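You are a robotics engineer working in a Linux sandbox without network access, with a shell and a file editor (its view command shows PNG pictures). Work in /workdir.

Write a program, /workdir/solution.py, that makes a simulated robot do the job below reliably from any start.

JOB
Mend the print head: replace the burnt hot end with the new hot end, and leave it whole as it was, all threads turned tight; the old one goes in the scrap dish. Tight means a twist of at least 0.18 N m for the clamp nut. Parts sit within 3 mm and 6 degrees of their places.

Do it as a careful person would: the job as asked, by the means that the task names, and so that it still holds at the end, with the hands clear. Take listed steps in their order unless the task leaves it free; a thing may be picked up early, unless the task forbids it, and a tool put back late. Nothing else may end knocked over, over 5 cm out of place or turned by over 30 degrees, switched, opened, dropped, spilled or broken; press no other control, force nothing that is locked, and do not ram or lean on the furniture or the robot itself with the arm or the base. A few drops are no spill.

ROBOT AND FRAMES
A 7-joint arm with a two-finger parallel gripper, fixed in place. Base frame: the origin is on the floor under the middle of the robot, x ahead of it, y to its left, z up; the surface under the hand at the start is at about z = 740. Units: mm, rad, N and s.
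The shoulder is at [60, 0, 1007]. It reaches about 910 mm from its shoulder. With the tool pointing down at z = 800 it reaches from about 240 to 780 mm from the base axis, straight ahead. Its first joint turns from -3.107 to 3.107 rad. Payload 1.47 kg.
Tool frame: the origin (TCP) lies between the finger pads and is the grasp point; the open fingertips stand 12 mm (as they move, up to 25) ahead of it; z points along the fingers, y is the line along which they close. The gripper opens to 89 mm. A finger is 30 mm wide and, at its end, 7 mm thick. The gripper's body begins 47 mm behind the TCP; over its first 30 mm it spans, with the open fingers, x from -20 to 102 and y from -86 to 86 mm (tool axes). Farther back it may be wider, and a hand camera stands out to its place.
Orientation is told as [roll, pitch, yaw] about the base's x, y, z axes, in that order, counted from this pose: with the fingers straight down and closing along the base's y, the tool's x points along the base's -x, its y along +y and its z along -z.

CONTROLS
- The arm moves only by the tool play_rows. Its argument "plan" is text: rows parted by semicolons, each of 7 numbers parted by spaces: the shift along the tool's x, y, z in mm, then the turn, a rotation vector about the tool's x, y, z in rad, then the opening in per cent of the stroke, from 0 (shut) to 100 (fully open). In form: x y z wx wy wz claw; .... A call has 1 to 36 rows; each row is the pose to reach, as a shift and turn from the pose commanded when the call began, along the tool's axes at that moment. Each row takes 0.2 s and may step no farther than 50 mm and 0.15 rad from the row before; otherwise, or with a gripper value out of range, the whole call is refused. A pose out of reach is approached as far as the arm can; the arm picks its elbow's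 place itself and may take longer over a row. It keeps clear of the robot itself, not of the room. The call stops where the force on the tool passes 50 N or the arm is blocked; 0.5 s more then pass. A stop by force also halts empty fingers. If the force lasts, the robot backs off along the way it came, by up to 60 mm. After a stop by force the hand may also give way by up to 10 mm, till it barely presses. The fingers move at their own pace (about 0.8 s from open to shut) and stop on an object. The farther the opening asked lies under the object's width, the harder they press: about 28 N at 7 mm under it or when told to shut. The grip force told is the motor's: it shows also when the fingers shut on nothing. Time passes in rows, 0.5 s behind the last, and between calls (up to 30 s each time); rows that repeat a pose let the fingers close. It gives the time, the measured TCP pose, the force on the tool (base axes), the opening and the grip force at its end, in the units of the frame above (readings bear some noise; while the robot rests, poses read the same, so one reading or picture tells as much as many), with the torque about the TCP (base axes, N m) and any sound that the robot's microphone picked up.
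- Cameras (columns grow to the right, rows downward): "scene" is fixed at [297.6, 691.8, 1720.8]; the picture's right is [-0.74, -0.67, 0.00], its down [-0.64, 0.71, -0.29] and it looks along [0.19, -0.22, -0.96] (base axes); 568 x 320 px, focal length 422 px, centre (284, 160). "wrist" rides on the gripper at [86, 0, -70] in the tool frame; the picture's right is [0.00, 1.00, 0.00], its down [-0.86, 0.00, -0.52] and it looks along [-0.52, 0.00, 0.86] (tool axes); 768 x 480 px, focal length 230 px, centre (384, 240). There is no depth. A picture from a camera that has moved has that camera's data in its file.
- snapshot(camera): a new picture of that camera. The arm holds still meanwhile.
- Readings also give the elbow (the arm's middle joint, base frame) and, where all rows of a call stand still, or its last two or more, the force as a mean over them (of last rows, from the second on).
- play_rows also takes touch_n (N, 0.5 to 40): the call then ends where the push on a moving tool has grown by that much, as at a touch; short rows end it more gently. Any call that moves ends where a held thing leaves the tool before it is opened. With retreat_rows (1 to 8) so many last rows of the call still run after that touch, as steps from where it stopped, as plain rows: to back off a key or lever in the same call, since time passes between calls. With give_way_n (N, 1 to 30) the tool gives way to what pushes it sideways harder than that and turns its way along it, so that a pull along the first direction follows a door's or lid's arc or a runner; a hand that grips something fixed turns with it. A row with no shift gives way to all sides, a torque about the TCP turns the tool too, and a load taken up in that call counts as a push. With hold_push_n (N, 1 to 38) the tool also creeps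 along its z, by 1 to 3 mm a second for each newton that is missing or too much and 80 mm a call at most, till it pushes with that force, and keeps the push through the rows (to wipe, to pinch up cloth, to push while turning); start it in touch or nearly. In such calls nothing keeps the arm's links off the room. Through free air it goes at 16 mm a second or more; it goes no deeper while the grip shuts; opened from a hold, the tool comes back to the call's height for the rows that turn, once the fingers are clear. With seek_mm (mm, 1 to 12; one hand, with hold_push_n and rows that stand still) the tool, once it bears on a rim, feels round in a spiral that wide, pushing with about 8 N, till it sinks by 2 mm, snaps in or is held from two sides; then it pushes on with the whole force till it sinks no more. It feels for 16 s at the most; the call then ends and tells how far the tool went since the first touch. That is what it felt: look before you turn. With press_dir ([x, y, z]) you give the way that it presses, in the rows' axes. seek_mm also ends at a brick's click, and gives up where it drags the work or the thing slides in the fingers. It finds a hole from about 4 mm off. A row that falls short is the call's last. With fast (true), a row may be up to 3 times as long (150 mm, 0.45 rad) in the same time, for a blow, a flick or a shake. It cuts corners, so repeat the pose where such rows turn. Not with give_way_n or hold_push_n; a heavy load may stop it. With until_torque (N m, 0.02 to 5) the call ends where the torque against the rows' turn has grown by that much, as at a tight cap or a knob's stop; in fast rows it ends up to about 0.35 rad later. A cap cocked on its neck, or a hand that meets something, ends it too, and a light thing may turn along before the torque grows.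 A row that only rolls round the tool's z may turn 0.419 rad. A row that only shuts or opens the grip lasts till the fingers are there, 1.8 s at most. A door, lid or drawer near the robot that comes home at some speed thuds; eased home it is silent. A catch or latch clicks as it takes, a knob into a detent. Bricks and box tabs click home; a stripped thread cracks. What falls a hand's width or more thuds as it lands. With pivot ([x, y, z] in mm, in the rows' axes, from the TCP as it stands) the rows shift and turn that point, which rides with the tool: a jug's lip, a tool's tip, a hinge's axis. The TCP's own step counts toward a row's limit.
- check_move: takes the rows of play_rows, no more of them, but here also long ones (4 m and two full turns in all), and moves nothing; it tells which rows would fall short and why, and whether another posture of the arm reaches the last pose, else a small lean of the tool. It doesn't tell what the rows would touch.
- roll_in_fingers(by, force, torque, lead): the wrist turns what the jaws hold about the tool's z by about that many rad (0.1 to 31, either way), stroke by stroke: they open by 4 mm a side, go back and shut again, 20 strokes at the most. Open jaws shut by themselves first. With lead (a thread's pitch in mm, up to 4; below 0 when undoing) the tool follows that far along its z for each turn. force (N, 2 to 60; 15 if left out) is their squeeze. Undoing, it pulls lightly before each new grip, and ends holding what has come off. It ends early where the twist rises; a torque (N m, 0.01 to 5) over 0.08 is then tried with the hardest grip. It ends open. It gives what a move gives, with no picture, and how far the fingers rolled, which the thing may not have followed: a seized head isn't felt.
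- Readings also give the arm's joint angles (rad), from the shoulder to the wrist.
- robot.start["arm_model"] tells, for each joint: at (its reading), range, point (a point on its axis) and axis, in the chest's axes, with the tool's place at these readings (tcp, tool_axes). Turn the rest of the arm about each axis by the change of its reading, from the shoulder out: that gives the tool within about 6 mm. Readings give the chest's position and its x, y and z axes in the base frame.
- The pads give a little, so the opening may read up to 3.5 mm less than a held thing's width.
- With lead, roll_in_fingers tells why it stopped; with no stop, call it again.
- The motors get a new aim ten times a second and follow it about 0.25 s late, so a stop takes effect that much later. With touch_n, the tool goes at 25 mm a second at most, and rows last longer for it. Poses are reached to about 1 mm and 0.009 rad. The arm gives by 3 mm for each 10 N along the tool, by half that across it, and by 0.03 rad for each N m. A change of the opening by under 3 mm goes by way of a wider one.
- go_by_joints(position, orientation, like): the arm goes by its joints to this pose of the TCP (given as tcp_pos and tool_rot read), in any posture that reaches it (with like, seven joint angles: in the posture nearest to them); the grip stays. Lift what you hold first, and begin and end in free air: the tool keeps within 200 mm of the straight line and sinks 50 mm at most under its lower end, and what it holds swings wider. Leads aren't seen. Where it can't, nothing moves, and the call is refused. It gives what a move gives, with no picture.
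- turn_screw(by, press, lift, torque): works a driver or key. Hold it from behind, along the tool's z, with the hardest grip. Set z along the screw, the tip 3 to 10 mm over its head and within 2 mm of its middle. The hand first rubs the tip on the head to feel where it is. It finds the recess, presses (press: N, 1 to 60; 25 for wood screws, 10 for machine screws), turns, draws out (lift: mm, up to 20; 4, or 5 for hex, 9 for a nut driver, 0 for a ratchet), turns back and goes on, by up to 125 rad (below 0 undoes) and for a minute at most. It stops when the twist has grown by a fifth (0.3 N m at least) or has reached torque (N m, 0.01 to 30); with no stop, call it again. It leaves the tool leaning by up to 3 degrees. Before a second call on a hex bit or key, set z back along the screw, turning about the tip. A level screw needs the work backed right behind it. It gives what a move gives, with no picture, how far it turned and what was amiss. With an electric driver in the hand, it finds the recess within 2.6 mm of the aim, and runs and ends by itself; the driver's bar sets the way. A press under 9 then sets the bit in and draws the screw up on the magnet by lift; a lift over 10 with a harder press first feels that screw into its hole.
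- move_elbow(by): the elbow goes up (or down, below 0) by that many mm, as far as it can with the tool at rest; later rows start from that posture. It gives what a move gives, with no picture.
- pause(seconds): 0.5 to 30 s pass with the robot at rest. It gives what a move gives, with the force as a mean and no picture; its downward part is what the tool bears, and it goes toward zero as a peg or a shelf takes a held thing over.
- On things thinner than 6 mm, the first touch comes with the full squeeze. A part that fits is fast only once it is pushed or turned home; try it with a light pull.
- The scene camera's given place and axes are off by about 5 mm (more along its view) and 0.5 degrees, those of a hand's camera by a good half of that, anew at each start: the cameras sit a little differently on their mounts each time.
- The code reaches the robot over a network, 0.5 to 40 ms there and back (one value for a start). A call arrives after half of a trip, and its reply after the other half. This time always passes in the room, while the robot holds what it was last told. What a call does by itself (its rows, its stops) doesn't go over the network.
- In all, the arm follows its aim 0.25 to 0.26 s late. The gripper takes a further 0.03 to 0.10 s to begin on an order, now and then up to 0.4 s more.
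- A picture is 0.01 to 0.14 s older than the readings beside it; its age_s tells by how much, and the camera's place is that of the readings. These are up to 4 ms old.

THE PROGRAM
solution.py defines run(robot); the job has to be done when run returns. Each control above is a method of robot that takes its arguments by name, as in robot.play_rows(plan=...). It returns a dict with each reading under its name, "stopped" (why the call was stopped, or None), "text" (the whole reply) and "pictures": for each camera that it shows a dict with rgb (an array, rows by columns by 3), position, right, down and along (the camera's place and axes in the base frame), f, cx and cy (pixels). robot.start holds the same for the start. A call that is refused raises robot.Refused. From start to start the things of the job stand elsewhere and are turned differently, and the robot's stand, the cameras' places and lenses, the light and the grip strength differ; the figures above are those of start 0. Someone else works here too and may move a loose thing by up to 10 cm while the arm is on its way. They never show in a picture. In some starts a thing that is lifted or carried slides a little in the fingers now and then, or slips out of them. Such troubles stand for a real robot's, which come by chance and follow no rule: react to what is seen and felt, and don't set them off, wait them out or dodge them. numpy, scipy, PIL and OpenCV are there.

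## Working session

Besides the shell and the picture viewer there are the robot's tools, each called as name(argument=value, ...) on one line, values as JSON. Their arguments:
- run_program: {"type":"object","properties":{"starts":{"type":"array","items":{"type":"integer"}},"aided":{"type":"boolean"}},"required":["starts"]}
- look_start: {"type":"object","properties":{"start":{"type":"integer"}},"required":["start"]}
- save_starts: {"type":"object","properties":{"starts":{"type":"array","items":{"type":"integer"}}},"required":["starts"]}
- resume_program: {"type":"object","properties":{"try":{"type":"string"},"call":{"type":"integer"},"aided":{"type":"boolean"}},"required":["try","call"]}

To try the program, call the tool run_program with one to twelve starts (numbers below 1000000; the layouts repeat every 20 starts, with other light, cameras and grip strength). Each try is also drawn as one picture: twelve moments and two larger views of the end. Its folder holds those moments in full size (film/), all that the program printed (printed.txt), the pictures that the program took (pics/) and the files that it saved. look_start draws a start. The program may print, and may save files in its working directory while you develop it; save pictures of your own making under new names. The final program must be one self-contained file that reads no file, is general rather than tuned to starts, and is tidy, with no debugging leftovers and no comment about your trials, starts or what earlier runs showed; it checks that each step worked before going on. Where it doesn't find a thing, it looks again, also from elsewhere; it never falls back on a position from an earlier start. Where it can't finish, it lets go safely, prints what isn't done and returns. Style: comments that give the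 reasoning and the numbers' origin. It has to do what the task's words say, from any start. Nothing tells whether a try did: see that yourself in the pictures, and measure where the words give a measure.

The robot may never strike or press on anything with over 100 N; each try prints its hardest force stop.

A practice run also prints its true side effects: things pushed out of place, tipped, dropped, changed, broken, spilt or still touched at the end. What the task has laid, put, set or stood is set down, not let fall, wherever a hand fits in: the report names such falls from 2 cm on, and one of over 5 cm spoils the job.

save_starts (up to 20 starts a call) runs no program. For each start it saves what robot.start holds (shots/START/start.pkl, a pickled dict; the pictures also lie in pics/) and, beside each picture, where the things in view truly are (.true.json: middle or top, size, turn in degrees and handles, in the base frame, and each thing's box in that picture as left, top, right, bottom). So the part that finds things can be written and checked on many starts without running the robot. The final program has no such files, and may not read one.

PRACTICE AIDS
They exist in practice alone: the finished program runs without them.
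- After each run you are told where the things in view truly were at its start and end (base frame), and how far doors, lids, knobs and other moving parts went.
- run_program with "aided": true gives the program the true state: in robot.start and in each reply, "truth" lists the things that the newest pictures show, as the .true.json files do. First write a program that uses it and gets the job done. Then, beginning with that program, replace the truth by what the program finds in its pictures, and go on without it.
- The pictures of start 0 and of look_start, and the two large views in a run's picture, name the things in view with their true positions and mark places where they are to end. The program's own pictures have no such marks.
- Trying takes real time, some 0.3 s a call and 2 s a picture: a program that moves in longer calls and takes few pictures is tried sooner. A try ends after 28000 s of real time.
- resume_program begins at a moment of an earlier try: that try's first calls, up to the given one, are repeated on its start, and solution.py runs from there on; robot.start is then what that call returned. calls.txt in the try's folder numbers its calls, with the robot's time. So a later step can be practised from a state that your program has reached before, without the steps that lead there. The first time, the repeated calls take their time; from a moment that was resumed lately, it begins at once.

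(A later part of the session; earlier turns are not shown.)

```bash
cd /workdir && cat src/d_vision.py src/e_hand.py
```

```text
# -------------------------------------------------------------------- vision

def finger_reach(opening):
    """How far the fingertips stand ahead of the TCP: they swing on 55 mm links, 12 mm open, 25 at most."""
    return math.sqrt(54.8 ** 2 - (opening / 2 - 9.5) ** 2) - 29.7


def finger_blocks(opening):
    """Both fingers and their links in the tool frame, a little oversize, as things that hide."""
    tip, inner = finger_reach(opening), opening / 2 - 1.2
    blocks = []
    for outer, z0, z1 in ((10, tip - 40, tip + 1.5), (16, tip - 70, tip - 20), (34, tip - 90, tip - 42)):
        for y0, y1 in ((inner, inner + outer), (-inner - outer, -inner)):
            blocks.append(Prism(oblong(-18, 18, y0, y1), z0, z1, None, step=100))
    return blocks


class View:
    """A picture and its camera. `mount` corrects the told camera pose, in the camera's own axes."""

    def __init__(self, picture, mount=np.eye(4), tool=None, opening=None):
        self.rgb = np.asarray(picture['rgb'], np.float32)
        self.told = frame(picture['position'], Rotation.from_matrix(
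            np.array([picture['right'], picture['down'], picture['along']]).T).as_matrix())
        self.pose = self.told @ mount
        self.f = picture['f']
        self.centre = np.array([picture['cx'], picture['cy']]) - 0.5  # as array indices
        self.tool = tool
        self.fingers = [] if tool is None else [(finger_blocks(opening), tool)]
        # The gripper's body fills the lowest eighth of the hand camera's picture.
        self.last_row = len(self.rgb) - 3 if tool is None else 0.87 * len(self.rgb)

    def project(self, points, pose=None):
        p = apply(inverse(self.pose if pose is None else pose), points)
        return self.centre + self.f * p[..., :2] / np.maximum(p[..., 2:], 1.0)

    def on_level(self, pixels, z):
        """Where the rays through these pixels meet the level z."""
        xy = (np.asarray(pixels, float) - self.centre) / self.f
        rays = np.concatenate([xy, np.ones_like(xy[..., :1])], -1) @ self.pose[:3, :3].T
        return self.pose[:3, 3] + rays * (z - self.pose[2, 3]) / np.minimum(rays[..., 2:], -1e-3)

    def sees(self, points, others=()):
        """Which points are in the picture and hidden by neither the fingers nor the other things."""
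        px = self.project(points)
        seen = ((px > 2).all(1) & (px[:, 0] < self.rgb.shape[1] - 3) & (px[:, 1] < self.last_row))
        for model, pose in [*self.fingers, *others]:
            back = inverse(pose)
            local, eye = apply(back, points), apply(back, self.pose[:3, 3])
            for prism in model:
                if prism.solid:
                    seen &= ~prism.hides(local, eye)
        return seen

    def colours(self, pixels):
        px = pixels.astype(np.float32)
        return cv2.remap(self.rgb, px[..., 0], px[..., 1], cv2.INTER_CUBIC,
                         borderMode=cv2.BORDER_REPLICATE).clip(0, 255)


def match_edges(view, model, pose, reach, others=()):
    """Search across each visible model edge, `reach` pixels either way, for a step of its tone.

    Returns the model points, the picture's outward normals there, where along
    those the edges lie, and how far that is from the model (nan: none found).
    """
    eye = apply(inverse(pose), view.pose[:3, 3])
    steps = np.arange(-2 * reach - 4, 2 * reach + 5) * 0.5
    found = [(np.zeros((0, 3)), np.zeros((0, 2)), np.zeros(0), np.zeros(0))]
    for prism in model:
        if prism.tone is None:
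            continue
        points, along, out = prism.edges(eye)
        seen = view.sees(apply(pose, points), [(model, pose), *others])
        if not seen.any():
            continue
        points, along, out = points[seen], along[seen], out[seen]
        px = view.project(apply(pose, points))
        tangent = view.project(apply(pose, points + 0.1 * along)) - px
        tangent /= np.linalg.norm(tangent, axis=1, keepdims=True) + 1e-9
        normal = tangent[:, ::-1] * [1, -1]
        normal *= np.sign(((view.project(apply(pose, points + 0.1 * out)) - px) * normal).sum(1))[:, None]
        line = px[:, None] + steps[:, None] * normal[:, None]
        rgb = sum(view.colours(line + side * tangent[:, None]) for side in (-0.7, 0, 0.7)) / 3
        # The tone picks the edge; the plain colour slope places it, as blur doesn't shift that.
        slope = np.linalg.norm(rgb[:, 2:] - rgb[:, :-2], axis=2)
        before, peak, after = slope[:, 2:-4], slope[:, 3:-3], slope[:, 4:-2]
        tone = TONES[prism.tone](rgb)
        drop = tone[:, 1:-7] - tone[:, 7:-1]
        at = steps[4:-4]
        score = np.where((peak >= before) & (peak >= after) & (peak > 5) & (drop > 0.03),
                         np.minimum(drop, 0.25) * np.exp(-0.5 * (at / reach) ** 2), 0)
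        rows, best = np.arange(len(px)), score.argmax(1)
        b, p, a = before[rows, best], peak[rows, best], after[rows, best]
        offset = at[best] + 0.25 * (a - b) / np.maximum(2 * p - a - b, 1e-6)
        offset[score[rows, best] <= 0] = np.nan
        found.append((points, normal, (px * normal).sum(1) + offset, offset))
    return [np.concatenate(column) for column in zip(*found)]


def agreement(views, model, pose, others=(), within=1.0):
    """The share of the visible model edges that the pictures show within a pixel, and their number."""
    offset = np.concatenate([match_edges(view, model, pose, 2, others)[3] for view in views])
    return float((np.abs(offset) < within).sum() / max(len(offset), 1)), len(offset)


# Spreads of x, y, z and the three turns in a fit; 0 holds a value fixed.
ON_TABLE = (30, 30, 0, 0, 0, 1)
ANY_WAY = (30, 30, 30, 0.3, 0.3, 1)
# "Off by about 2.5 mm and 0.3 degrees", says the robot's description of the hand camera.
MOUNT_SPREAD = (3, 3, 3, 0.006, 0.006, 0.006)


def fit(views, model, pose, spread=ON_TABLE, reaches=(8, 5, 3, 2, 2), others=(), calibrate=False):
    """Move a model till its edges lie on those in the views; with calibrate, the camera mount too."""
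    spread = np.r_[spread, MOUNT_SPREAD if calibrate else np.zeros(6)].astype(float)
    free = np.flatnonzero(spread)
    probe = np.tile([0.01, 0.01, 0.01, 1e-4, 1e-4, 1e-4], 2)
    x = np.zeros(12)
    for reach in reaches:
        if calibrate:
            for view in views:
                view.pose = view.told @ nudge(x[6:])
        matches = []
        for view in views:
            points, normal, target, _ = match_edges(view, model, pose @ nudge(x[:6]), reach, others)
            ok = np.isfinite(target)
            matches.append((view, points[ok], normal[ok], target[ok]))

        def misses(x):
            body, mount = pose @ nudge(x[:6]), nudge(x[6:])
            return np.concatenate([
                (view.project(apply(body, points), view.told @ mount if calibrate else None)
                 * normal).sum(1) - target for view, points, normal, target in matches])

        miss = misses(x)
        if len(miss) < 6:
            break
        slopes = np.stack([(misses(x + probe[i] * np.eye(12)[i]) - miss) / probe[i] for i in free], 1)
        step = np.zeros(len(free))
        for width in np.geomspace(reach, max(0.5, reach / 5), 6):
            # Cauchy weights drop stray edges; neighbours err alike, so each counts as one pixel of noise.
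            weight = 1 / (1 + ((miss + slopes @ step) / width) ** 2) ** 2
            step = -np.linalg.solve(slopes.T @ (slopes * weight[:, None]) + np.diag(spread[free] ** -2),
                                    slopes.T @ (weight * miss) + x[free] / spread[free] ** 2)
        x[free] += step
    if calibrate:
        for view in views:
            view.pose = view.told @ nudge(x[6:])
    return pose @ nudge(x[:6])


def level_grid(centre, half, cell, z):
    """Points on the level z round a centre, as rows (y) by columns (x)."""
    ticks = np.arange(-half, half + cell / 2, cell)
    x, y = np.meshgrid(centre[0] + ticks, centre[1] + ticks)
    return np.stack([x, y, np.full_like(x, z)], -1)


def from_above(view, grid, others=()):
    """The picture's colours at a grid's points, and which of the points are seen."""
    coarse = grid[::3, ::3]
    seen = view.sees(coarse.reshape(-1, 3), others).reshape(coarse.shape[:2])
    seen = seen.repeat(3, 0).repeat(3, 1)[:grid.shape[0], :grid.shape[1]]
    return view.colours(view.project(grid)), ndimage.binary_erosion(seen, iterations=2)


def candidates(view, model, z, centre, half, period, others=(), count=5):
    """Likely level poses of a model with its foot at z: where its patches stand out in their tones."""
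    size = max(np.ptp(prism.outline, axis=0).max() for prism in model if prism.tone)
    cell = max(1.0, size / 60, half / 200)
    grid = level_grid(centre, half, cell, z + model[0].top)
    rgb, seen = from_above(view, grid, others)
    if not seen.any():
        return []
    tones = {}
    for name in {prism.tone for prism in model if prism.tone}:
        tone = TONES[name](rgb)
        tones[name] = np.where(seen, tone, np.median(tone[seen])).astype(np.float32)
    n = int((max(np.abs(prism.outline).max() for prism in model if prism.tone) * 1.3 + 10) / cell)
    yaws = np.arange(0, period, 0.2) if period else [0.0]
    scores = np.zeros((len(yaws), *seen.shape), np.float32)
    for score, yaw in zip(scores, yaws):
        for prism in model:
            if prism.tone is None or np.ptp(prism.outline, axis=0).max() < 4 * cell:
                continue
            inside = np.zeros((2 * n + 1, 2 * n + 1), np.uint8)
            corners = prism.outline @ flat(yaw=yaw)[:2, :2].T / cell + n
            cv2.fillConvexPoly(inside, np.round(corners * 16).astype(np.int32), 1, shift=4)
            band = ndimage.binary_dilation(inside, iterations=max(2, round(size / 8 / cell))) & (inside == 0)
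            kernel = (inside / inside.sum() - band / band.sum()).astype(np.float32)
            # The root makes all the patches count, so that one garish patch alone can't win.
            score += np.sqrt(np.maximum(cv2.filter2D(tones[prism.tone], -1, kernel), 0))
    best = np.where(seen, scores.max(0), 0)
    poses = []
    while len(poses) < count and best.max() > 0:
        row, column = np.unravel_index(best.argmax(), best.shape)
        poses.append(flat(*grid[row, column, :2], z, yaws[scores[:, row, column].argmax()]))
        best[np.linalg.norm(grid - grid[row, column], axis=-1) < size / 2] = 0
    return poses


def bare_table(view, grid, seeds):
    """Which grid points the view shows as bare table, and which it sees at all.

    Shade and glare change the table's colour gradually, while things and the
    table's own rim have sharp edges: so it is the smooth region round the seeds.
    """
    rgb = cv2.GaussianBlur(view.rgb, (0, 0), 1.2)
    log = np.log(rgb + 40)
    slope = np.hypot(*np.gradient(log, axis=(0, 1))).max(-1)
    painted = np.max([TONES[name](rgb) - least for name, least in
                      (('teal', 0.03), ('purple', 0.03), ('red', 0.2), ('blue', 0.03))], 0) > 0
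    rough = ndimage.binary_dilation((slope > 0.028) | painted | (rgb.max(-1) < 45))
    px = view.project(grid).astype(np.float32)
    seen = from_above(view, grid)[1]
    smooth = seen & (cv2.remap(rough.astype(np.float32), px[..., 0], px[..., 1], cv2.INTER_LINEAR) < 0.1)
    # Narrow necks are cut, lest the region leak through a weak stretch of an edge.
    labels, _ = ndimage.label(ndimage.binary_opening(smooth, iterations=4))
    votes = np.bincount(labels[seeds], minlength=2)
    votes[0] = 0
    return np.isin(labels, np.flatnonzero(votes > 0.3 * votes.max())), seen



class Relief:
    """How high the things round a place stand, on a 1 mm raster."""

    def __init__(self, things, centre, floor):
        self.origin = centre[:2, 3] - 150
        heights = np.full((301, 301), floor, np.float32)
        for model, pose in things:
            for prism in model:
                if prism.solid:
                    corners = apply(pose, prism.corners)
                    hull = cv2.convexHull(np.round(corners[:, :2] - self.origin).astype(np.int32))
                    heights = np.maximum(heights, cv2.fillConvexPoly(heights * 0, hull, corners[:, 2].max()))
        self.heights = ndimage.maximum_filter(heights, 3)

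    def room(self, tool, width, opening):
        """The fingers' least height over the relief while they close from the opening to the width."""
        x, y = np.meshgrid(np.arange(-16, 17, 2), np.arange(width / 2 + 1.5, opening / 2 + 32, 2))
        # A finger is 7 thick at its tip, 15 from 20 mm back, and its link 33 from 42 back.
        z = finger_reach(width) - 20 * (y > opening / 2 + 8) - 22 * (y > opening / 2 + 15)
        points = apply(tool, np.stack([[x, x], [y, -y], [z, z]], -1).reshape(-1, 3))
        column, row = np.round(points[:, :2] - self.origin).astype(int).clip(0, 300).T
        return float((points[:, 2] - self.heights[row, column]).min())

# --------------------------------------------------------------------- motion

FULL_OPEN = 88.9  # the gripper's opening at 100 per cent
GIVE = np.array([0.15, 0.15, 0.3])  # mm that the arm gives for each newton
WRIST_SWING = 2.8  # the last joint ends at 3.05 either way


def tool_pose(position, yaw):
    """The tool with its fingers straight down."""
    return frame(position, flat(yaw=yaw)[:3, :3] @ TOOL_DOWN)


def yaw_and_lean(pose):
    """A tool's attitude as a yaw and, after that, a rotation vector about a level axis."""
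    turn = Rotation.from_matrix(pose[:3, :3] @ TOOL_DOWN)
    yaw = wrap(2 * math.atan2(*turn.as_quat()[2:]))
    return yaw, (Rotation.from_euler('z', -yaw) * turn).as_rotvec()


class Hand:
    """Moves the tool to poses in the base frame.

    Rows count from the commanded pose, which is never told. It is kept here as
    `aim`, since each reading scatters round it by about half a millimetre.
    """

    def __init__(self, robot):
        self.robot = robot
        self.mount = np.eye(4)
        self.heard = ''
        self.resync(robot.start)
        self.asked = self.opening
        arm = robot.start['arm_model']
        shoulder, elbow, wrist = np.array(arm['point'], float)[[1, 3, 5]]
        self.shoulder = robot.start['chest position'] + shoulder @ np.array(robot.start['chest axes'])
        self.arm_length = np.linalg.norm(elbow - shoulder) + np.linalg.norm(wrist - elbow)
        to_tcp = np.array(arm['tool_axes']) @ (arm['tcp'] - wrist)
        self.wrist_aside, self.wrist_behind = math.hypot(*to_tcp[:2]), to_tcp[2]

    def azimuth(self, pose):
        return math.atan2(pose[1, 3] - self.shoulder[1], pose[0, 3] - self.shoulder[0])

    def wrist_angle(self, pose):
        """The last joint's angle at this tool pose, with the elbow up."""
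        return wrap(self.azimuth(pose) - yaw_and_lean(pose)[0] - math.pi)

    def upright(self, position, wrist_angle):
        return tool_pose(position, self.azimuth(frame(position)) - math.pi - wrist_angle)

    def slack(self, pose):
        """How many mm short of full stretch the arm is at this tool pose."""
        x, y, z = (pose[:3, 3] - self.shoulder) @ pose[:3, :3]
        return self.arm_length - math.hypot(math.hypot(x, y) - self.wrist_aside, z - self.wrist_behind)

    def pulled_in(self, pose):
        """The pose, brought towards the robot as far as the arm needs."""
        azimuth = self.azimuth(pose)
        for _ in range(300):
            if self.slack(pose) > 6:
                break
            pose = flat(-2 * math.cos(azimuth), -2 * math.sin(azimuth)) @ pose
        return pose

    def read(self, reply):
        self.reply = reply
        self.pose = frame(reply['tcp_pos'],
                          Rotation.from_euler('xyz', reply['tool_rot']).as_matrix() @ TOOL_DOWN)
        self.opening = reply['opening']
        self.force = np.array(reply.get('mean force', reply['contact_force']), float)
        self.wrist = reply['joint angles'][-1]
        self.heard += str(reply.get('heard', ''))
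        return reply

    def resync(self, reply):
        """After a call that steers by itself: the aim is the reading plus what the arm gives under load."""
        self.read(reply)
        self.aim, self.doubt = self.pose.copy(), 1.0
        if np.linalg.norm(self.force) > 2:
            self.aim[:3, 3] -= self.force * GIVE
        return reply

    def play(self, poses, opening=None, **options):
        """One play_rows call through these poses, with one opening for all or one for each."""
        openings = np.broadcast_to(self.asked if opening is None else opening, len(poses))
        self.asked = float(openings[-1])
        rows, last = [], np.zeros(3)
        for pose, width in zip(poses, openings):
            step = inverse(self.aim) @ pose
            turn = Rotation.from_matrix(step[:3, :3]).as_rotvec()
            if np.linalg.norm(turn - last) > math.pi:  # count on past half a turn
                turn *= 1 - 2 * math.pi / np.linalg.norm(turn)
            last = turn
            rows.append([*step[:3, 3], *turn, min(100.0, 100 * width / FULL_OPEN)])
        reply = self.robot.play_rows(
            plan='; '.join(' '.join(f'{v:.4f}' for v in row) for row in rows), **options)
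        self.read(reply)
        if 'hold_push_n' in options:
            return self.resync(reply)
        end, way = poses[-1].copy(), poses[-1][:3, 3] - self.aim[:3, 3]
        if reply['stopped'] and 'touch_n' in options and way.any():
            # After a touch the aim lies on the rows' line, as far along as the tool got.
            end[:3, 3] += way * ((self.pose[:3, 3] - end[:3, 3]) @ way) / (way @ way)
        off = self.pose[:3, 3] - end[:3, 3]
        turn = Rotation.from_matrix(self.pose[:3, :3] @ end[:3, :3].T).as_rotvec()
        # Slow moves end within about 0.6 mm of their aim, long quick ones up to 5 mm off.
        quick = 'touch_n' not in options and np.linalg.norm(way) > 40
        if (np.linalg.norm(off - self.force * GIVE) > (10 if quick else 5) or np.linalg.norm(turn) > 0.04
                or reply['stopped'] and 'touch_n' not in options):
            return self.resync(reply)
        self.aim = end
        if np.linalg.norm(self.force) < 2 and np.linalg.norm(way) > 2 and not reply['stopped']:
            # A running mean of free arrivals. `doubt` is the aim's variance over a slow arrival's;
            # it grows with the way, since rows follow the tool's not quite known axes.
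            self.doubt += 0.02 + (way @ way) / 250 ** 2
            gain = self.doubt / (self.doubt + (8 if quick else 1))
            self.doubt *= 1 - gain
            self.aim[:3, 3] += gain * off
            self.aim[:3, :3] = Rotation.from_rotvec(0.3 * turn).as_matrix() @ self.aim[:3, :3]
        return reply

    def line(self, start, end, step):
        """Poses from start to end, at most step mm and 0.14 rad apart, turning the way the wrist allows."""
        (yaw, lean), (end_yaw, end_lean) = yaw_and_lean(start), yaw_and_lean(end)
        turn = wrap(end_yaw - yaw)
        wrist = self.wrist + wrap(self.azimuth(end) - self.azimuth(self.aim)) - turn
        if abs(turn) > 0.1:
            turn += wrist - wrap(wrist)
        shift = end[:3, 3] - start[:3, 3]
        n = max(1, math.ceil(np.linalg.norm(shift) / step),
                math.ceil(math.hypot(turn, np.linalg.norm(end_lean - lean)) / 0.14))
        return [frame(start[:3, 3] + shift * s, flat(yaw=yaw + turn * s)[:3, :3]
                      @ Rotation.from_rotvec(lean + (end_lean - lean) * s).as_matrix() @ TOOL_DOWN)
                for s in np.arange(1, n + 1) / n]

    def follow(self, poses, opening=None, **options):
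        """Play any number of poses, 20 to a call: that is less than half a turn."""
        openings = np.broadcast_to(self.asked if opening is None else opening, len(poses))
        for first in range(0, len(poses), 20):
            reply = self.play(poses[first:first + 20], openings[first:first + 20], **options)
            if reply['stopped']:
                break
        return reply

    def go(self, target, step=20.0, **options):
        # The arm trails its aim: after long steps it needs a row of rest to arrive.
        return self.follow(self.line(self.aim, target, step) + [target] * (step > 8), **options)

    def fly(self, target, level, opening=None):
        """Rise to the level, then cross to above the target; the fingers move only on the way across."""
        level = max(level, self.aim[2, 3], target[2, 3])
        up, over = (self.pulled_in(raised(pose, level - pose[2, 3])) for pose in (self.aim, target))
        rise = self.line(self.aim, up, 25) if level > self.aim[2, 3] + 2 else []
        across = [self.pulled_in(pose) for pose in self.line(up, over, 40)] + [over] * 2
        return self.follow(rise + across, [self.asked] * len(rise)
                           + [self.asked if opening is None else opening] * len(across))

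    def grip(self, opening):
        return self.play([self.aim], opening)

    def look(self):
        picture = self.robot.snapshot(camera='wrist')['pictures']['wrist']
        return View(picture, self.mount, self.pose, self.opening)
```

```bash
cd /workdir && cat src/f_scene.py
```

```text
# ------------------------------------------------------------------ the scene

TABLE_Z = 740.0  # from the robot's description
CARRY = 110.0  # the TCP's height in flight: the head is 60 high, and a held cowl hangs 38 below the TCP
LOOKOUT = 320.0  # clear of the leaflets, which stand 265 high
SURE = 0.5  # the share of its edges that a thing must show to count as seen
LEDGES = (0, 12, 20, 32, 44)  # heights at which a fallen part may lie: table, base, plate, hot end, bar
THREAD = 5.8  # a nut's height over its seat where the thread begins, at 1 mm a turn
TWIST = 0.36  # N m: twice the 0.18 asked, since a turn ends on a peak of the twist, not on its mean


class Stuck(Exception):
    """The job can't go on."""


class Mishap(Exception):
    """A step went wrong, but may be begun again once the `lost` things are found."""

    def __init__(self, text, *lost):
        super().__init__(text)
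        self.lost = lost


class Thing:
    """Something to be found. It looks the same again after turning by `period` (0: it is round)."""

    def __init__(self, name, model, period):
        self.name, self.model, self.period = name, model, period
        self.pose = None  # where it was last seen
        self.fitted = False


class Part(Thing):
    """A part of the head.

    seat: its pose in the stand's frame. entry: its height over the seat where
    it first meets its pins. width, turn, tip: the fingers' opening on it, the
    tool's yaw from its own, and the fingertips' height over its foot.
    room: the radius of table that it and the fingers need.
    """

    def __init__(self, name, model, period, seat, entry, width, turn, tip, room, fitted=True):
        super().__init__(name, model, period)
        self.seat, self.entry, self.room, self.fitted = seat, entry, room, fitted
        self.width, self.turn, self.tip, self.height = width, turn, tip, model[0].top
        self.misses = 0  # grips that failed since it was last set down


class Scene:
    """What is known of the things on the table, and the ways of looking for them."""

    def __init__(self, robot):
        self.robot, self.hand = robot, Hand(robot)
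        half = math.pi
        self.stand, self.dish = Thing('stand', STAND, 2 * half), Thing('scrap dish', DISH, half)
        # The cowl must rise 36 to clear the nuts inside it.
        self.cowl = Part('cowl', COWL, half, flat(z=18), 36, 56, 0, 16, 82)
        self.fan = Part('fan', FAN, half / 2, flat(z=40), 8, 40, 0, 2, 50)
        self.nuts = [Part(f'{name} nut', NUT, 0, flat(x, z=40), 11, 26, 0, 3, 42)
                     for name, x in (('first', -STUD_X), ('second', STUD_X))]
        self.bar = Part('clamp bar', BAR, half, flat(z=32), 19, 46, 0, 2, 76)
        # With the fingertips any lower on a hot end, the knuckles would meet the studs.
        self.burnt, self.new = (
            Part(f'{name} hot end', model, 2 * half, flat(z=18), 9, 30, -half / 2, 7.5, 65, name == 'burnt')
            for name, model in (('burnt', BURNT_HOT_END), ('new', NEW_HOT_END)))
        self.things = [self.stand, self.dish, self.cowl, self.fan, *self.nuts, self.bar, self.burnt, self.new]
        self.held = None  # the part in the fingers,
        self.grasp = None  # its pose in the tool's frame,
        self.pinched = None  # and the opening that it leaves
        self.grid = self.free = None  # a map of the bare table round the stand

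    def place_of(self, thing):
        if thing is self.held:
            return self.hand.pose @ self.grasp
        return self.stand.pose @ thing.seat if thing.fitted else thing.pose

    def others(self, thing):
        """All else whose place is known, as things that may hide it or be in the way."""
        return [(other.model, self.place_of(other)) for other in self.things
                if other is not thing and self.place_of(other) is not None]

    def on_table(self, part):
        return not part.fitted and abs(part.pose[2, 3] - TABLE_Z) < 1 and tilt_of(part.pose) < 0.02

    def in_dish(self, part):
        """Whether the part is down in the dish, which is 114 by 74 inside."""
        x, y, z = apply(inverse(self.dish.pose) @ self.place_of(part), part.model[0].corners).T
        return np.abs(x).max() < 60 and np.abs(y).max() < 40 and z.min() < 9

    # ----------------------------------------------------------------- moving

    def check_hold(self):
        if self.held and self.hand.opening < self.pinched - 6:
            part = self.held
            part.pose, self.held = self.place_of(part), None
            raise Mishap(f'the {part.name} slipped out of the fingers', part)

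    def feel(self, target, step=5.0, touch=4.0):
        """Go straight to the target, ready to stop; true if something was touched on the way."""
        stopped = self.hand.go(target, step, touch_n=touch)['stopped']
        self.check_hold()
        return bool(stopped)

    def fly(self, target, opening=None):
        """Go up, across and down to a pose in free air."""
        hand, target, level = self.hand, self.hand.pulled_in(target), TABLE_Z + CARRY
        if self.held:  # a part held aslant hangs lower
            lowest = apply(self.place_of(self.held), self.held.model[0].corners)[:, 2].min()
            level = max(level, TABLE_Z + 68 + hand.pose[2, 3] - lowest)
        turn = Rotation.from_matrix(target[:3, :3] @ hand.aim[:3, :3].T).magnitude()
        if gap(hand.aim, target) > 12 or turn > 0.2 or opening not in (None, hand.asked):
            stopped = hand.fly(target, level, opening)['stopped']
            self.check_hold()
            if stopped:
                raise Mishap(f'the arm was stopped in flight: {stopped}')
        if target[2, 3] > min(TABLE_Z + CARRY - 10, hand.aim[2, 3]):
            if np.linalg.norm(target[:3, 3] - hand.aim[:3, 3]) > 4:
                hand.go(target, 35)
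                self.check_hold()
        elif self.feel(target):
            raise Mishap('something is in the way', self.stand, self.dish)

    def look_from(self, pose, opening=None):
        self.fly(pose, opening)
        return self.hand.look()

    # ---------------------------------------------------------- the first look

    def survey(self):
        """Find the head, true up the hand camera on it, map the table, and find the loose things."""
        hand = self.hand
        view = View(self.robot.start['pictures']['wrist'], hand.mount, hand.pose, hand.opening)
        # The start's elbow may be swung aside; with it up, wrist_angle holds.
        high = hand.pulled_in(hand.upright([*hand.pose[:2, 3], TABLE_Z + LOOKOUT], -math.pi / 2))
        hand.resync(self.robot.go_by_joints(
            position=high[:3, 3].tolist(), orientation=[0.0, 0.0, yaw_and_lean(high)[0]],
            like=[hand.azimuth(high), 0.2, 0.0, 1.5, 0.0, 1.3, -math.pi / 2]))
        for lookout in [*self.lookouts()] * 2:
            head = self.spot_stand(view, view.pose, 650)
            if head is not None and self.study_head(head):
                return
            view = self.look_from(lookout)
        raise Stuck('the print head is nowhere to be seen')

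    def lookouts(self):
        """High poses from which, taken together, the camera sees all that the arm can reach."""
        for azimuth in (0.2, 0.9, -0.5):
            for wrist_angle in (-math.pi / 2, math.pi / 2):
                position = self.hand.shoulder + 520 * np.array([math.cos(azimuth), math.sin(azimuth), 0])
                yield self.hand.upright([*position[:2], TABLE_Z + LOOKOUT], wrist_angle)

    def stand_model(self):
        return HEAD if self.cowl.fitted else OPEN_HEAD if self.bar.fitted else STAND

    def spot_stand(self, view, centre, half):
        """The stand's likeliest pose in one view, going by its topmost big part; None if there is none."""
        model, best, most = self.stand_model(), None, 0.35
        for guess in candidates(view, model[:1], TABLE_Z, centre[:2, 3], half, math.pi, count=4):
            for turn in (0, math.pi):
                pose = fit([view], model, guess @ flat(yaw=turn), reaches=(6, 4, 3, 2))
                share, count = agreement([view], model, pose)
                # Nobody turns it round: once known, it keeps its front.
                facing = self.stand.pose is None or pose[:2, 0] @ self.stand.pose[:2, 0] > 0
                if share > most and count > 60 and facing:
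                    best, most = pose, share
        return best

    def study_head(self, head):
        """Look at the head from all round. False if it isn't there or moves meanwhile."""
        hand, views = self.hand, []
        # Two views from high up, 150 to either side: a drawing on the leaflet can't pass in both.
        # Then three close ones. Turns, shifts and heights together tell the camera's mount.
        for height, wrist_angle, aside in ((LOOKOUT, -1.57, 150), (LOOKOUT, 1.57, 150), (CARRY + 20, 1.57, 0),
                                           (CARRY + 20, 0.0, -30), (CARRY + 20, -1.57, 30)):
            view = self.look_from(hand.upright(head[:3, 3] + height * UP, wrist_angle) @ flat(aside), FULL_OPEN)
            fits = [fit([view], HEAD, head @ flat(yaw=turn), (30, 30, 5, 0, 0, 1), (12, 8, 5, 3, 2, 2))
                    for turn in ((0,) if len(views) > 2 else (0, math.pi))]
            seen = max(fits, key=lambda pose: agreement([view], HEAD, pose, within=1.5)[0])
            if agreement([view], HEAD, seen, within=1.5)[0] < 0.45 or gap(seen, head) > 25:
                return False
            head = laid(seen, TABLE_Z)
            views.append(view)
        head = fit(views, HEAD, head, reaches=(10, 8, 5, 3, 2, 2), calibrate=True)
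        if min(agreement([view], HEAD, head)[0] for view in views) < 0.4:
            return False
        hand.mount = inverse(views[0].told) @ views[0].pose
        self.stand.pose = head
        self.grid = level_grid(head[:2, 3], 440, 4, TABLE_Z)
        self.free = np.zeros(self.grid.shape[:2], bool)
        for view in views[:2]:
            self.map_table(view)
        for thing in (self.dish, self.new):
            if not any(self.pick_out(view, thing, head) for view in views[:2]):
                self.search(thing)
        return True

    def map_table(self, view):
        """Enter what this view shows of the table; the ring round the stand tells what table looks like."""
        distance = np.linalg.norm(self.grid[..., :2] - self.stand.pose[:2, 3], axis=-1)
        ring = (distance > 105) & (distance < 150)
        bare, seen = bare_table(view, self.grid, ring)
        if seen[ring].mean() > 0.3:
            self.free[seen] = bare[seen]

    def bare_share(self, pose, inner, outer):
        """How much of a ring round this pose is bare table."""
        distance = np.linalg.norm(self.grid[..., :2] - pose[:2, 3], axis=-1)
        ring = (distance >= inner) & (distance < outer)
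        return self.free[ring].mean() if ring.any() else 0.0

    # ---------------------------------------------------------- finding things

    def measure(self, view, thing, spread=ON_TABLE, least=SURE):
        """The thing's pose near its supposed place, or None if the view doesn't show it there."""
        others, guess, best = self.others(thing), self.place_of(thing), None
        for x, y in ((0, 0), (5, 0), (-5, 0), (0, 5), (0, -5)):  # ribs and fins can trap a fit
            pose = fit([view], thing.model, guess @ flat(x, y), spread, others=others)
            share, count = agreement([view], thing.model, pose, others)
            if share > least and count >= 12:
                best, least = pose, share
            if least > 0.8:
                break
        return best

    def remeasure(self, view, thing):
        """Take a loose thing's pose from this view. Returns how far it has moved, endless if it isn't there."""
        pose = self.measure(view, thing)
        if pose is None:
            return math.inf
        shift, thing.pose = gap(pose, thing.pose), pose
        return shift

    def best_match(self, views, thing, guesses, spread):
        """The pose that fits best of those reached from the guesses, or None."""
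        others, best, most = self.others(thing), None, SURE
        twins = [pose for model, pose in others if np.array_equal(model[0].outline, thing.model[0].outline)]
        for guess in guesses:
            pose = fit(views, thing.model, guess, spread, (10, 6, 4, 3, 2, 2), others)
            share, count = agreement(views, thing.model, pose, others)
            taken = any(np.linalg.norm(pose[:3, 3] - twin[:3, 3]) < 12 for twin in twins)
            if share > most and count >= 16 * len(views) and not taken:
                best, most = pose, share
        if best is not None and thing.period and self.place_of(thing) is not None:
            turn = yaw_of(self.place_of(thing)) - yaw_of(best)  # of its like turns, the one it had before
            best = best @ flat(yaw=turn - wrap(turn, thing.period))
        return best

    def pick_out(self, view, thing, centre):
        """Seek the thing on the table in one view from afar; true if it is found."""
        if thing is self.stand:
            pose = self.spot_stand(view, thing.pose, 200)
        else:
            size = np.abs(np.vstack([prism.outline for prism in thing.model])).max()
            guesses = candidates(view, thing.model, TABLE_Z, centre[:2, 3], 440, thing.period, self.others(thing), 8)
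            # The leaflet's drawings have no table round them.
            pose = self.best_match([view], thing, [
                guess for guess in guesses if self.bare_share(guess, size + 10, size + 40) > 0.25], ON_TABLE)
        if pose is not None:
            thing.pose, thing.fitted = pose, False
        return pose is not None

    def look_round(self, thing):
        """Seek the thing from three sides of its supposed place; true if it is found.

        Glare or a finger spoils only one of the views, and together they tell
        how high and how aslant a fallen part lies.
        """
        hand, centre = self.hand, self.place_of(thing)
        # From the far side the camera stays nearly overhead, away from the leaflet.
        sides = sorted(((-2.0, 30), (0.0, -20), (2.0, 30)), reverse=hand.wrist > 0)
        views = [self.look_from(hand.upright([*centre[:2, 3], TABLE_Z + 150], wrist_angle) @ flat(aside), FULL_OPEN)
                 for wrist_angle, aside in sides]
        model = self.stand_model()
        stand = fit(views, model, self.stand.pose)
        if agreement(views, model, stand)[0] < 0.8:
            spotted = (self.spot_stand(view, self.stand.pose, 200) for view in views)
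            stand = max([stand, *(fit(views, model, pose) for pose in spotted if pose is not None)],
                        key=lambda pose: agreement(views, model, pose)[0])
        share, count = agreement(views, model, stand)
        if share > SURE and count > 150:
            self.stand.pose = stand
        if thing is self.stand:
            return share > SURE
        loose = thing is not self.dish
        guesses = [guess for level in LEDGES[:None if loose else 1] for view in views for guess in candidates(
            view, thing.model, TABLE_Z + level, centre[:2, 3], 170, thing.period, self.others(thing), 2)]
        if loose:
            guesses += [self.stand.pose @ thing.seat, raised(self.stand.pose @ thing.seat, thing.entry)]
        pose = self.best_match(views, thing, guesses, ANY_WAY if loose else ON_TABLE)
        if pose is not None:
            thing.pose = pose
            if loose:
                self.sort_out(thing)
        return pose is not None

    def sort_out(self, part):
        """Tell from a part's pose whether it is in its seat or flat on the table; else it lies astray."""
        pose, seat, corners = part.pose, self.stand.pose @ part.seat, part.model[0].corners

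        def near(other):
            return np.linalg.norm(apply(pose, corners) - apply(other, corners), axis=1).max() < 3.5

        if part in self.nuts:  # it sits at any turn, and anywhere along the thread
            seat = flat(*seat[:2, 3], np.clip(pose[2, 3], seat[2, 3], seat[2, 3] + THREAD), yaw_of(pose))
        part.fitted = near(seat)
        if near(laid(pose, TABLE_Z)):
            part.pose = laid(pose, TABLE_Z)

    def search(self, thing):
        """Find a thing that isn't where it should be: first round that place, then from all the lookouts."""
        if self.place_of(thing) is not None and self.look_round(thing):
            return
        for lookout in self.lookouts():
            view = self.look_from(lookout, FULL_OPEN)
            self.map_table(view)
            if self.pick_out(view, thing, view.pose) and self.look_round(thing):
                return
        raise Stuck(f'the {thing.name} is nowhere to be seen')

    def confirm(self, part):
        """See that a part just let go lies where it was put; else find out where it does."""
        view = self.hand.look()
        if part.fitted:
            self.remeasure(view, self.stand)
            seen = self.measure(view, part)
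            there = seen is not None and gap(seen, self.place_of(part)) < 2
        else:
            there = self.remeasure(view, part) < 12
        if not there:
            self.search(part)
```

```bash
cd /workdir && cat src/g_job.py
```

```text
# -------------------------------------------------------------------- the job

class Job(Scene):
    """The handling of the parts."""

    # ------------------------------------------------------------- picking up

    def upright_grip(self, part):
        """The tool's pose for a grip that also serves at the part's seat, or None if the arm has none."""
        hand, pose, seat = self.hand, self.place_of(part), self.stand.pose @ part.seat
        lift = part.tip + finger_reach(part.width)
        if not part.period:
            # A nut on its stud is held 5.8 higher: there the fingers turn above the fan's pins.
            grips = [hand.upright(pose[:3, 3] + (lift + THREAD * part.fitted) * UP, -math.pi / 2)]
        else:
            grips = []
            for turn in (part.turn, part.turn + math.pi):
                here, there = (tool_pose(p[:3, 3] + lift * UP, yaw_of(p) + turn) for p in (pose, seat))
                if max(abs(hand.wrist_angle(here)), abs(hand.wrist_angle(there))) < WRIST_SWING:
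                    grips.append(here)
        grips = [grip for grip in grips if hand.slack(grip) > (1 if part.fitted else 8)]
        return grips[0] if grips else None

    def leaning_grip(self, part):
        """The tool's pose and the part's width there, for a part that lies too far off or awkwardly turned.

        Leaning outwards about the line along which the fingers close adds reach
        and keeps both fingertips level, so that line must lie roughly across the
        way to the robot. The part may be 0.4 askew, as the pads square it; else a
        hot end is taken by its ends.
        """
        hand, pose = self.hand, part.pose
        outwards = hand.azimuth(pose) + math.pi  # the yaw that points the tool's x away from the robot
        askew = wrap(yaw_of(pose) + part.turn - outwards, min(part.period, math.pi)) if part.period else 0.0
        allowed = 0.4 if hand.slack(tool_pose(pose[:3, 3] + 30 * UP, 0)) < 8 else 0.0
        holds = [(pose[:3, 3], askew - np.clip(askew, -allowed, allowed), part.width, 0.7)]
        if part in (self.burnt, self.new):  # 79 from the nozzle to the tube's end
            holds.append((apply(pose, [0, -10, 0]), wrap(askew + math.pi / 2, math.pi), 79, 0.85))
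        for centre, turn, width, most in holds:
            for lean in np.arange(0, most, 0.02):
                # The fingers' lowest corner, 15 from their middle, goes 2 over the table. The more
                # they lean, the nearer to the part's middle it must be for the pads to cover that.
                corner = tool_pose(centre + 2 * UP, outwards + turn) @ flat(-15 * max(0, 1 - lean / 0.65))
                grip = corner @ nudge([0, 0, 0, 0, lean, 0]) @ flat(15, z=-finger_reach(width))
                if min(hand.slack(grip), hand.slack(raised(grip, 40))) > 8:
                    return grip, width
        raise Stuck(f'the {part.name} lies out of reach')

    def roomy_grip(self, part, relief):
        """For a part that lies aslant or hemmed in: the grip square to it where the fingers have most room.

        Each miss passes on to the next best. None if the arm reaches none of them.
        """
        hand, options = self.hand, []
        lift = finger_reach(part.width)
        for turn in part.turn + np.arange(0, 6.28, min(part.period, math.pi) or math.pi / 6):
            middle = part.pose @ tool_pose([0, 0, lift], turn)
            if abs(hand.wrist_angle(middle)) > WRIST_SWING:
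                continue
            length = np.abs(part.model[0].outline @ flat(yaw=turn)[:2, 0]).max()
            # A camera over bare table is far from the leaflet.
            handy = 2 * self.bare_share(middle @ flat(90), 0, 60)
            for along in np.linspace(10 - length, length - 10, 2 * math.ceil(length / 20) + 1):
                # The pads need 4 mm of the part's side; half a millimetre of room is worth more than depth.
                grips = [middle @ flat(along, z=-tip) for tip in np.arange(part.tip, part.height - 3.9, 1.5)]
                scores = [4 * min(relief.room(grip, part.width, part.width + 11), 1.5) - 0.4 * step
                          + handy - 0.04 * abs(along) for step, grip in enumerate(grips)]
                grip = grips[int(np.argmax(scores))]
                if hand.slack(raised(grip, 30)) > 4 and hand.slack(grip) > 4:
                    options.append((max(scores), grip))
        options.sort(key=lambda option: -option[0])
        return options[part.misses % len(options)][1] if options else None

    def grip_for(self, part):
        """The tool's pose, the part's width there, the opening to come with, and whether it is a final grip."""
        if part.fitted:
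            grip = self.upright_grip(part)
            if grip is None:
                raise Stuck(f'the {part.name} is out of reach')
            return grip, part.width, part.width + 14, True
        relief = Relief(self.others(part), part.pose, TABLE_Z)
        if self.on_table(part) and not part.misses:
            grip = self.upright_grip(part)
            if grip is not None and relief.room(grip, part.width, part.width + 14) > 1:
                return grip, part.width, part.width + 14, True
        grip = self.roomy_grip(part, relief)
        if grip is not None:
            return grip, part.width, part.width + 11, False
        grip, width = self.leaning_grip(part)
        return grip, width, min(FULL_OPEN, width + 30), False

    def hover(self, part):
        """Go to just above the part, wherever it has got to, and measure it from there."""
        confirmed = False
        for _ in range(5):
            grip, _, opening, _ = self.grip_for(part)
            view = self.look_from(self.backed(part, grip, 22), opening)
            shift = self.remeasure(view, self.stand if part.fitted else part)
            if shift < math.inf and (not part.fitted or self.measure(view, part) is not None):
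                if shift < 12:
                    return
            elif confirmed:  # a search has just found it here, so only this view is poor
                return
            else:
                before = self.place_of(part)
                self.search(part)
                confirmed = gap(before, self.place_of(part)) < 4
        raise Stuck(f'the {part.name} is never where it was just seen')

    def backed(self, part, grip, by):
        """The grip's pose, drawn back along the part's own upright till the fingertips are `by` over it."""
        return frame(self.place_of(part)[:3, 2] * (part.height - part.tip + by)) @ grip

    def take_hold(self, part):
        """Find the part and shut the fingers on it. True if that grip serves to fit it."""
        hand = self.hand
        self.hover(part)
        grip, width, opening, final = self.grip_for(part)
        self.fly(self.backed(part, grip, 8), opening)
        blocked = self.feel(grip) and hand.pose[2, 3] > grip[2, 3] + 3
        # 12 under its width gives the full squeeze, and the pads then read about 0.5 under it.
        if blocked or abs(hand.grip(width - 12)['opening'] - width + 0.5) > 3.5:
            hand.grip(opening)
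            part.misses += 1
            raise Mishap(f'the fingers did not get round the {part.name}', part)
        if self.on_table(part):  # the pads have squared it and drawn it to their middle
            askew = wrap(yaw_and_lean(hand.pose)[0] - yaw_of(part.pose), math.pi / 2) * bool(part.period)
            aside = apply(inverse(hand.pose), part.pose[:3, 3])[1] * (width == part.width)
            part.pose = flat(*-aside * hand.pose[:2, 1]) @ part.pose @ flat(yaw=askew)
            self.remeasure(hand.look(), part)
        self.grasp, self.pinched = inverse(hand.pose) @ self.place_of(part), hand.opening
        return final and gap(self.place_of(part), hand.pose) < 4

    def lift(self, part):
        """Take the part and draw it off whatever it sits on. True if the grip serves to fit it."""
        hand = self.hand
        final = self.take_hold(part)
        free, way = self.on_table(part), self.place_of(part)[:3, 2]
        if part.fitted and part in self.nuts:
            self.unscrew(part)
        self.held, part.fitted = part, False
        if not free:
            hand.go(frame(way * (part.entry + 6)) @ hand.aim, 5)
            self.check_hold()
        return final

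    def pick_up(self, part):
        """End with the part lifted, in a grip that serves to fit it."""
        for _ in range(4):
            if self.lift(part):
                return
            self.park(part, turn=0.5)
        raise Stuck(f'the {part.name} can not be brought into a good grip')

    # ----------------------------------------------------------- setting down

    def free_spot(self, part):
        """The middle of a bare patch of table for this part, near the stand and in easy reach."""
        free = self.free.copy()
        for other in self.things:
            if other is not part and other.pose is not None and not other.fitted:
                local = apply(inverse(other.pose), self.grid)[..., :2]
                outlines = np.vstack([prism.outline for prism in other.model])
                free &= ((local < outlines.min(0) - 12) | (local > outlines.max(0) + 12)).any(-1)
        room = 4 * ndimage.distance_transform_edt(np.pad(free, 1))[1:-1, 1:-1]
        reach = np.linalg.norm(self.grid[..., :2] - self.hand.shoulder[:2], axis=-1)
        cost = np.linalg.norm(self.grid[..., :2] - self.stand.pose[:2, 3], axis=-1) + 0.3 * np.abs(reach - 450)
        cost[(room < part.room) | (reach < 270) | (reach > 660)] = np.inf
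        if not np.isfinite(cost.min()):
            raise Stuck(f'there is no free table for the {part.name}')
        return self.grid.reshape(-1, 3)[cost.argmin()]

    def carry_over(self, goal):
        tool = goal @ inverse(self.grasp)
        self.fly(raised(tool, TABLE_Z + CARRY - tool[2, 3]))

    def set_down(self, goal):
        """Lower the held part onto the goal. True if it touches there; it may have sunk 12 in the fingers."""
        self.carry_over(goal)
        tool = goal @ inverse(self.grasp)
        touched = self.feel(raised(tool, 15)) or self.feel(raised(tool, -9), 2, 3)
        return touched and self.place_of(self.held)[2, 3] - goal[2, 3] < 13

    def let_go(self, part):
        """Open round the part and rise till the fingertips are clear of it."""
        hand = self.hand
        hand.grip(min(FULL_OPEN, self.pinched + 14))
        self.held, part.misses = None, 0
        hand.go(raised(hand.aim, part.height - part.tip + 20), 10)

    def park(self, part, turn=0.0):
        """Set the held part down on free table."""
        hand = self.hand
        for _ in range(4):
            spot = self.free_spot(part)
            # The wrist keeps its angle, short of its ends, but for the turn asked.
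            wrist = np.clip(hand.wrist, -2.2, 2.2) + turn
            swing = hand.azimuth(frame(spot)) - hand.azimuth(hand.pose) + hand.wrist - wrist
            part.pose = flat(*spot, yaw_of(self.place_of(part)) + swing)
            if self.set_down(part.pose):
                self.let_go(part)
                return self.confirm(part)
            # It met something, or no table: strike that patch off the map.
            self.free &= np.linalg.norm(self.grid - spot, axis=-1) > part.room
        raise Stuck(f'the {part.name} can not be set down')

    def take_off(self, part):
        if not self.on_table(part):
            self.lift(part)
            self.park(part)
        if not self.on_table(part):
            raise Mishap(f'the {part.name} does not lie flat')

    def dish_pose(self):
        """The held hot end's pose along the middle of the dish's floor, 4 over the table."""
        hand, options = self.hand, []
        for turn in (0, math.pi):
            # The hot end's middle lies 10 from its holes, towards the nozzle.
            goal = self.dish.pose @ flat(z=4, yaw=math.pi / 2 + turn) @ flat(y=10)
            tool = goal @ inverse(self.grasp)
            if abs(hand.wrist_angle(tool)) < WRIST_SWING:
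                # The camera stands out by 100: better over bare table than towards a leaflet.
                options.append((self.bare_share(tool @ flat(110), 0, 80), turn, goal))
        goal = max(options)[2]
        # A far dish is reached by leaning outwards about the hot end's far edge.
        pivot = flat(*goal[:3, 3], hand.azimuth(goal)) @ flat(-15)
        for lean in np.arange(0, 0.4, 0.02):
            leaning = pivot @ nudge([0, 0, 0, 0, -lean, 0]) @ inverse(pivot) @ goal
            if hand.slack(raised(leaning @ inverse(self.grasp), 40)) > 6:
                return leaning
        raise Stuck('the scrap dish is out of reach')

    def scrap(self):
        """Move the burnt hot end from the head into the dish."""
        part, dish = self.burnt, self.dish
        if self.in_dish(part):
            return
        self.pick_up(part)
        self.carry_over(self.dish_pose())
        if self.remeasure(self.hand.look(), dish) == math.inf:
            self.search(dish)
        if not self.set_down(self.dish_pose()):
            raise Mishap('the burnt hot end does not go down into the dish', dish)
        part.pose = laid(self.place_of(part), TABLE_Z + 4)
        self.let_go(part)
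        self.check_scrap()

    def check_scrap(self):
        """See, from above the dish, that the burnt hot end lies in it."""
        if self.remeasure(self.hand.look(), self.dish) == math.inf:
            self.search(self.dish)
        self.confirm(self.burnt)
        if not self.in_dish(self.burnt):
            raise Mishap('the burnt hot end is not in the dish')

    # ---------------------------------------------------------------- fitting

    def seat_pose(self, part):
        """The tool's pose that puts the held part into its seat."""
        seat = self.stand.pose @ part.seat
        if part.period:
            return seat @ inverse(self.grasp)
        tool = self.hand.upright(seat[:3, 3], -math.pi / 2)
        return flat(*seat[:3, 3], yaw_of(tool @ self.grasp)) @ inverse(self.grasp)

    def height_over_seat(self, part):
        return self.place_of(part)[2, 3] - (self.stand.pose @ part.seat)[2, 3]

    def check_view(self, part):
        """Measure the stand afresh and allow for a part that has sunk between the pads. True if that is seen."""
        view = self.hand.look()
        if self.remeasure(view, self.stand) > 12:
            raise Mishap('the stand is not where it was', self.stand)
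        expected, seen = self.place_of(part), self.measure(view, part, (0.1, 0.5, 10, 0, 0, 0.01))
        if seen is not None and abs(seen[2, 3] - expected[2, 3]) > 1.5:
            self.grasp = inverse(self.hand.pose) @ raised(expected, seen[2, 3] - expected[2, 3])
        return seen is not None

    def insert(self, part, depth):
        """Bring the held part down over its pins, to `depth` over its seat.

        The arm lands within about 0.6 mm and the pins catch within about 1 mm:
        so a miss is simply tried again, then a little aside, and by feeling round.
        """
        hand = self.hand
        self.fly(raised(self.seat_pose(part), part.entry + 6))
        for attempt in range(12):
            if not self.check_view(part) and attempt > 2:  # not just glare, then
                raise Mishap(f'the {part.name} has shifted in the fingers')
            aside = flat(yaw=2.4 * attempt)[:2, 0] * (attempt > 2)  # 1 mm, each time another way
            tool = flat(*aside) @ self.seat_pose(part)
            self.feel(raised(tool, part.entry + 3))
            self.feel(raised(tool, depth - 5), 1.5, 6)
            height = self.height_over_seat(part)
            if height > depth + 1.5 and part not in self.nuts:  # a nut could be slid off its stud
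                if height < part.entry - 1.5:  # on the pins, but binding
                    hand.play([hand.aim] * 8, hold_push_n=12, give_way_n=2)
                elif attempt % 4 == 3:
                    hand.play([hand.aim] * 3, hold_push_n=10, seek_mm=3)
                self.check_hold()
                height = self.height_over_seat(part)
            if -3 < height - depth < 1.5:
                return
            hand.go(raised(hand.aim, part.entry + 6 - height), 4)
            self.check_hold()
        raise Mishap(f'the {part.name} does not go onto its pins', self.stand)

    def press_home(self, part):
        """Press with 10 N, for which the arm gives 3 mm; the cowl harder, till it has snapped."""
        hand = self.hand
        for depth in (3, 5, 7):
            hand.play([raised(hand.aim, -depth)] * 3 + [hand.aim])
            if part is not self.cowl or 'snap' in hand.heard:
                return
        raise Mishap('the cowl does not snap on')

    def put_on(self, part):
        self.pick_up(part)
        self.hand.heard = ''
        if part in self.nuts:
            self.insert(part, THREAD)
            self.held, part.fitted = None, True
            self.screw_on(part)
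        else:
            self.insert(part, 0)
            self.press_home(part)
            part.fitted = True
        self.let_go(part)
        self.confirm(part)
        if not part.fitted:
            raise Mishap(f'the {part.name} does not sit in its place')

    # ---------------------------------------------------------------- threads

    def stroke(self, nut, level, way, press, regrip=True):
        """Turn the nut as far as the wrist goes (way 1: on, -1: off), bearing down `press` mm from the level.

        With regrip the fingers first open and go back. Returns the angle turned.
        """
        hand, poses, openings = self.hand, [], []
        start, loose = raised(hand.aim, level - hand.aim[2, 3]), nut.width + 8
        first, last = (-way * WRIST_SWING - hand.wrist) * regrip, way * WRIST_SWING - hand.wrist

        def add(angles, down, opening):
            poses.extend(start @ flat(z=down, yaw=angle) for angle in angles)
            openings.extend([opening] * len(angles))

        def between(a, b):  # a row that only rolls may turn 0.419
            return np.linspace(a, b, math.ceil(abs(b - a) / 0.41) + 1)[1:]

        if regrip:
            poses.append(hand.aim)
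            openings.append(loose)
            add([0, *between(0, first), first], 0, loose)
            add([first], 0, 0)
        add([first, *between(first, last)], press, 0)
        if hand.play(poses, openings)['stopped'] or abs(hand.opening - nut.width) > 4:
            hand.grip(loose)
            raise Mishap(f'the fingers lost the {nut.name} while turning it', nut)
        return abs(last - first)

    def unscrew(self, nut):
        """Turn the nut in the fingers off its thread."""
        hand = self.hand
        level = hand.aim[2, 3]
        # Bearing down keeps the loose stand from turning along as the nut breaks free.
        turned = self.stroke(nut, level, -1, 2.5, regrip=False)
        while turned < 2 * math.pi * (nut.entry + 1):
            turned += self.stroke(nut, level, -1, 0)
            if turned > 2 * math.pi * (THREAD + 1.2):
                before = hand.aim.copy()
                if not self.feel(raised(before, 4), 1, 4) and hand.force[2] > -3:  # it follows a light pull
                    foot = level + 4 - nut.tip - finger_reach(nut.width)
                    self.grasp = inverse(hand.pose) @ flat(*hand.pose[:2, 3], foot)
                    return
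                hand.go(before)
        raise Stuck(f'the {nut.name} does not come off')

    def screw_on(self, nut):
        """Run the nut down in long strokes, bearing on it lightly, and then tighten it."""
        hand = self.hand
        hand.grip(nut.width + 8)
        hand.go(self.upright_grip(nut), 5)
        level, turned, twists = hand.aim[2, 3], 0, []
        while turned + 2 * WRIST_SWING < 2 * math.pi * (THREAD - 0.3):
            turned += self.stroke(nut, level, 1, 1.4)
        hand.grip(nut.width + 8)
        for _ in range(8):
            hand.go(hand.upright([*self.place_of(nut)[:2, 3], level], -0.5))
            reply = hand.resync(self.robot.roll_in_fingers(by=31, force=15, lead=1, torque=TWIST))
            hand.asked, why = hand.opening, reply['stopped'] or ''
            if 'hold nothing' in why:
                hand.grip(nut.width + 8)
                raise Mishap(f'the {nut.name} is not on its stud', nut)
            slip = re.search(r'about ([\d.]+) N m', why)  # a weak grip slips first, and tells at what twist
            twists.append(TWIST if 'torque asked for' in why else float(slip[1]) if slip else 0)
            if sum(twist > 0.7 * TWIST for twist in twists) == 2:  # twice, so that no jolt passes for it
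                return
        raise Stuck(f'the {nut.name} does not come tight')

    # ------------------------------------------------------------------ steps

    def attempt(self, step, *arguments):
        """Do a step; after a mishap, free the hand, find what is lost and begin the step again."""
        lost = []
        for _ in range(12):
            try:
                if self.held:
                    self.park(self.held)
                while lost:
                    self.search(lost[0])
                    lost.pop(0)
                return step(*arguments)
            except Mishap as mishap:
                print(f'Trying again: {mishap}.')
                lost += mishap.lost
        raise Stuck('the same step keeps going wrong')

    def steps(self):
        yield 'find the print head', self.survey
        for part in (self.cowl, self.fan, *self.nuts, self.bar):
            yield f'take off the {part.name}', self.take_off, part
        yield 'put the burnt hot end into the scrap dish', self.scrap
        for part in (self.new, self.bar, *self.nuts, self.fan, self.cowl):
            yield f'fit the {part.name}', self.put_on, part

    def withdraw(self):
        """Leave with empty, open fingers well above the work."""
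        hand = self.hand
        try:
            if self.held:
                self.park(self.held)
        except (Stuck, Mishap) as trouble:
            print(f'While setting down: {trouble}.')
        if self.held:  # at least lower it onto whatever is below
            hand.go(raised(hand.aim, TABLE_Z - 5 - self.place_of(self.held)[2, 3]), 4, touch_n=3)
        hand.grip(min(FULL_OPEN, hand.opening + 8))
        hand.fly(hand.aim, TABLE_Z + 200, FULL_OPEN)


def run(robot):
    job = Job(robot)
    steps = list(job.steps())
    try:
        while steps:
            job.attempt(*steps[0][1:])
            steps.pop(0)
        print('The new hot end is in, the head is whole and tight, and the burnt one is in the scrap dish.')
    except (Stuck, robot.Refused) as trouble:
        print(f'Stopped: {trouble}. Not done: {"; ".join(step[0] for step in steps)}.')
    job.withdraw()
```

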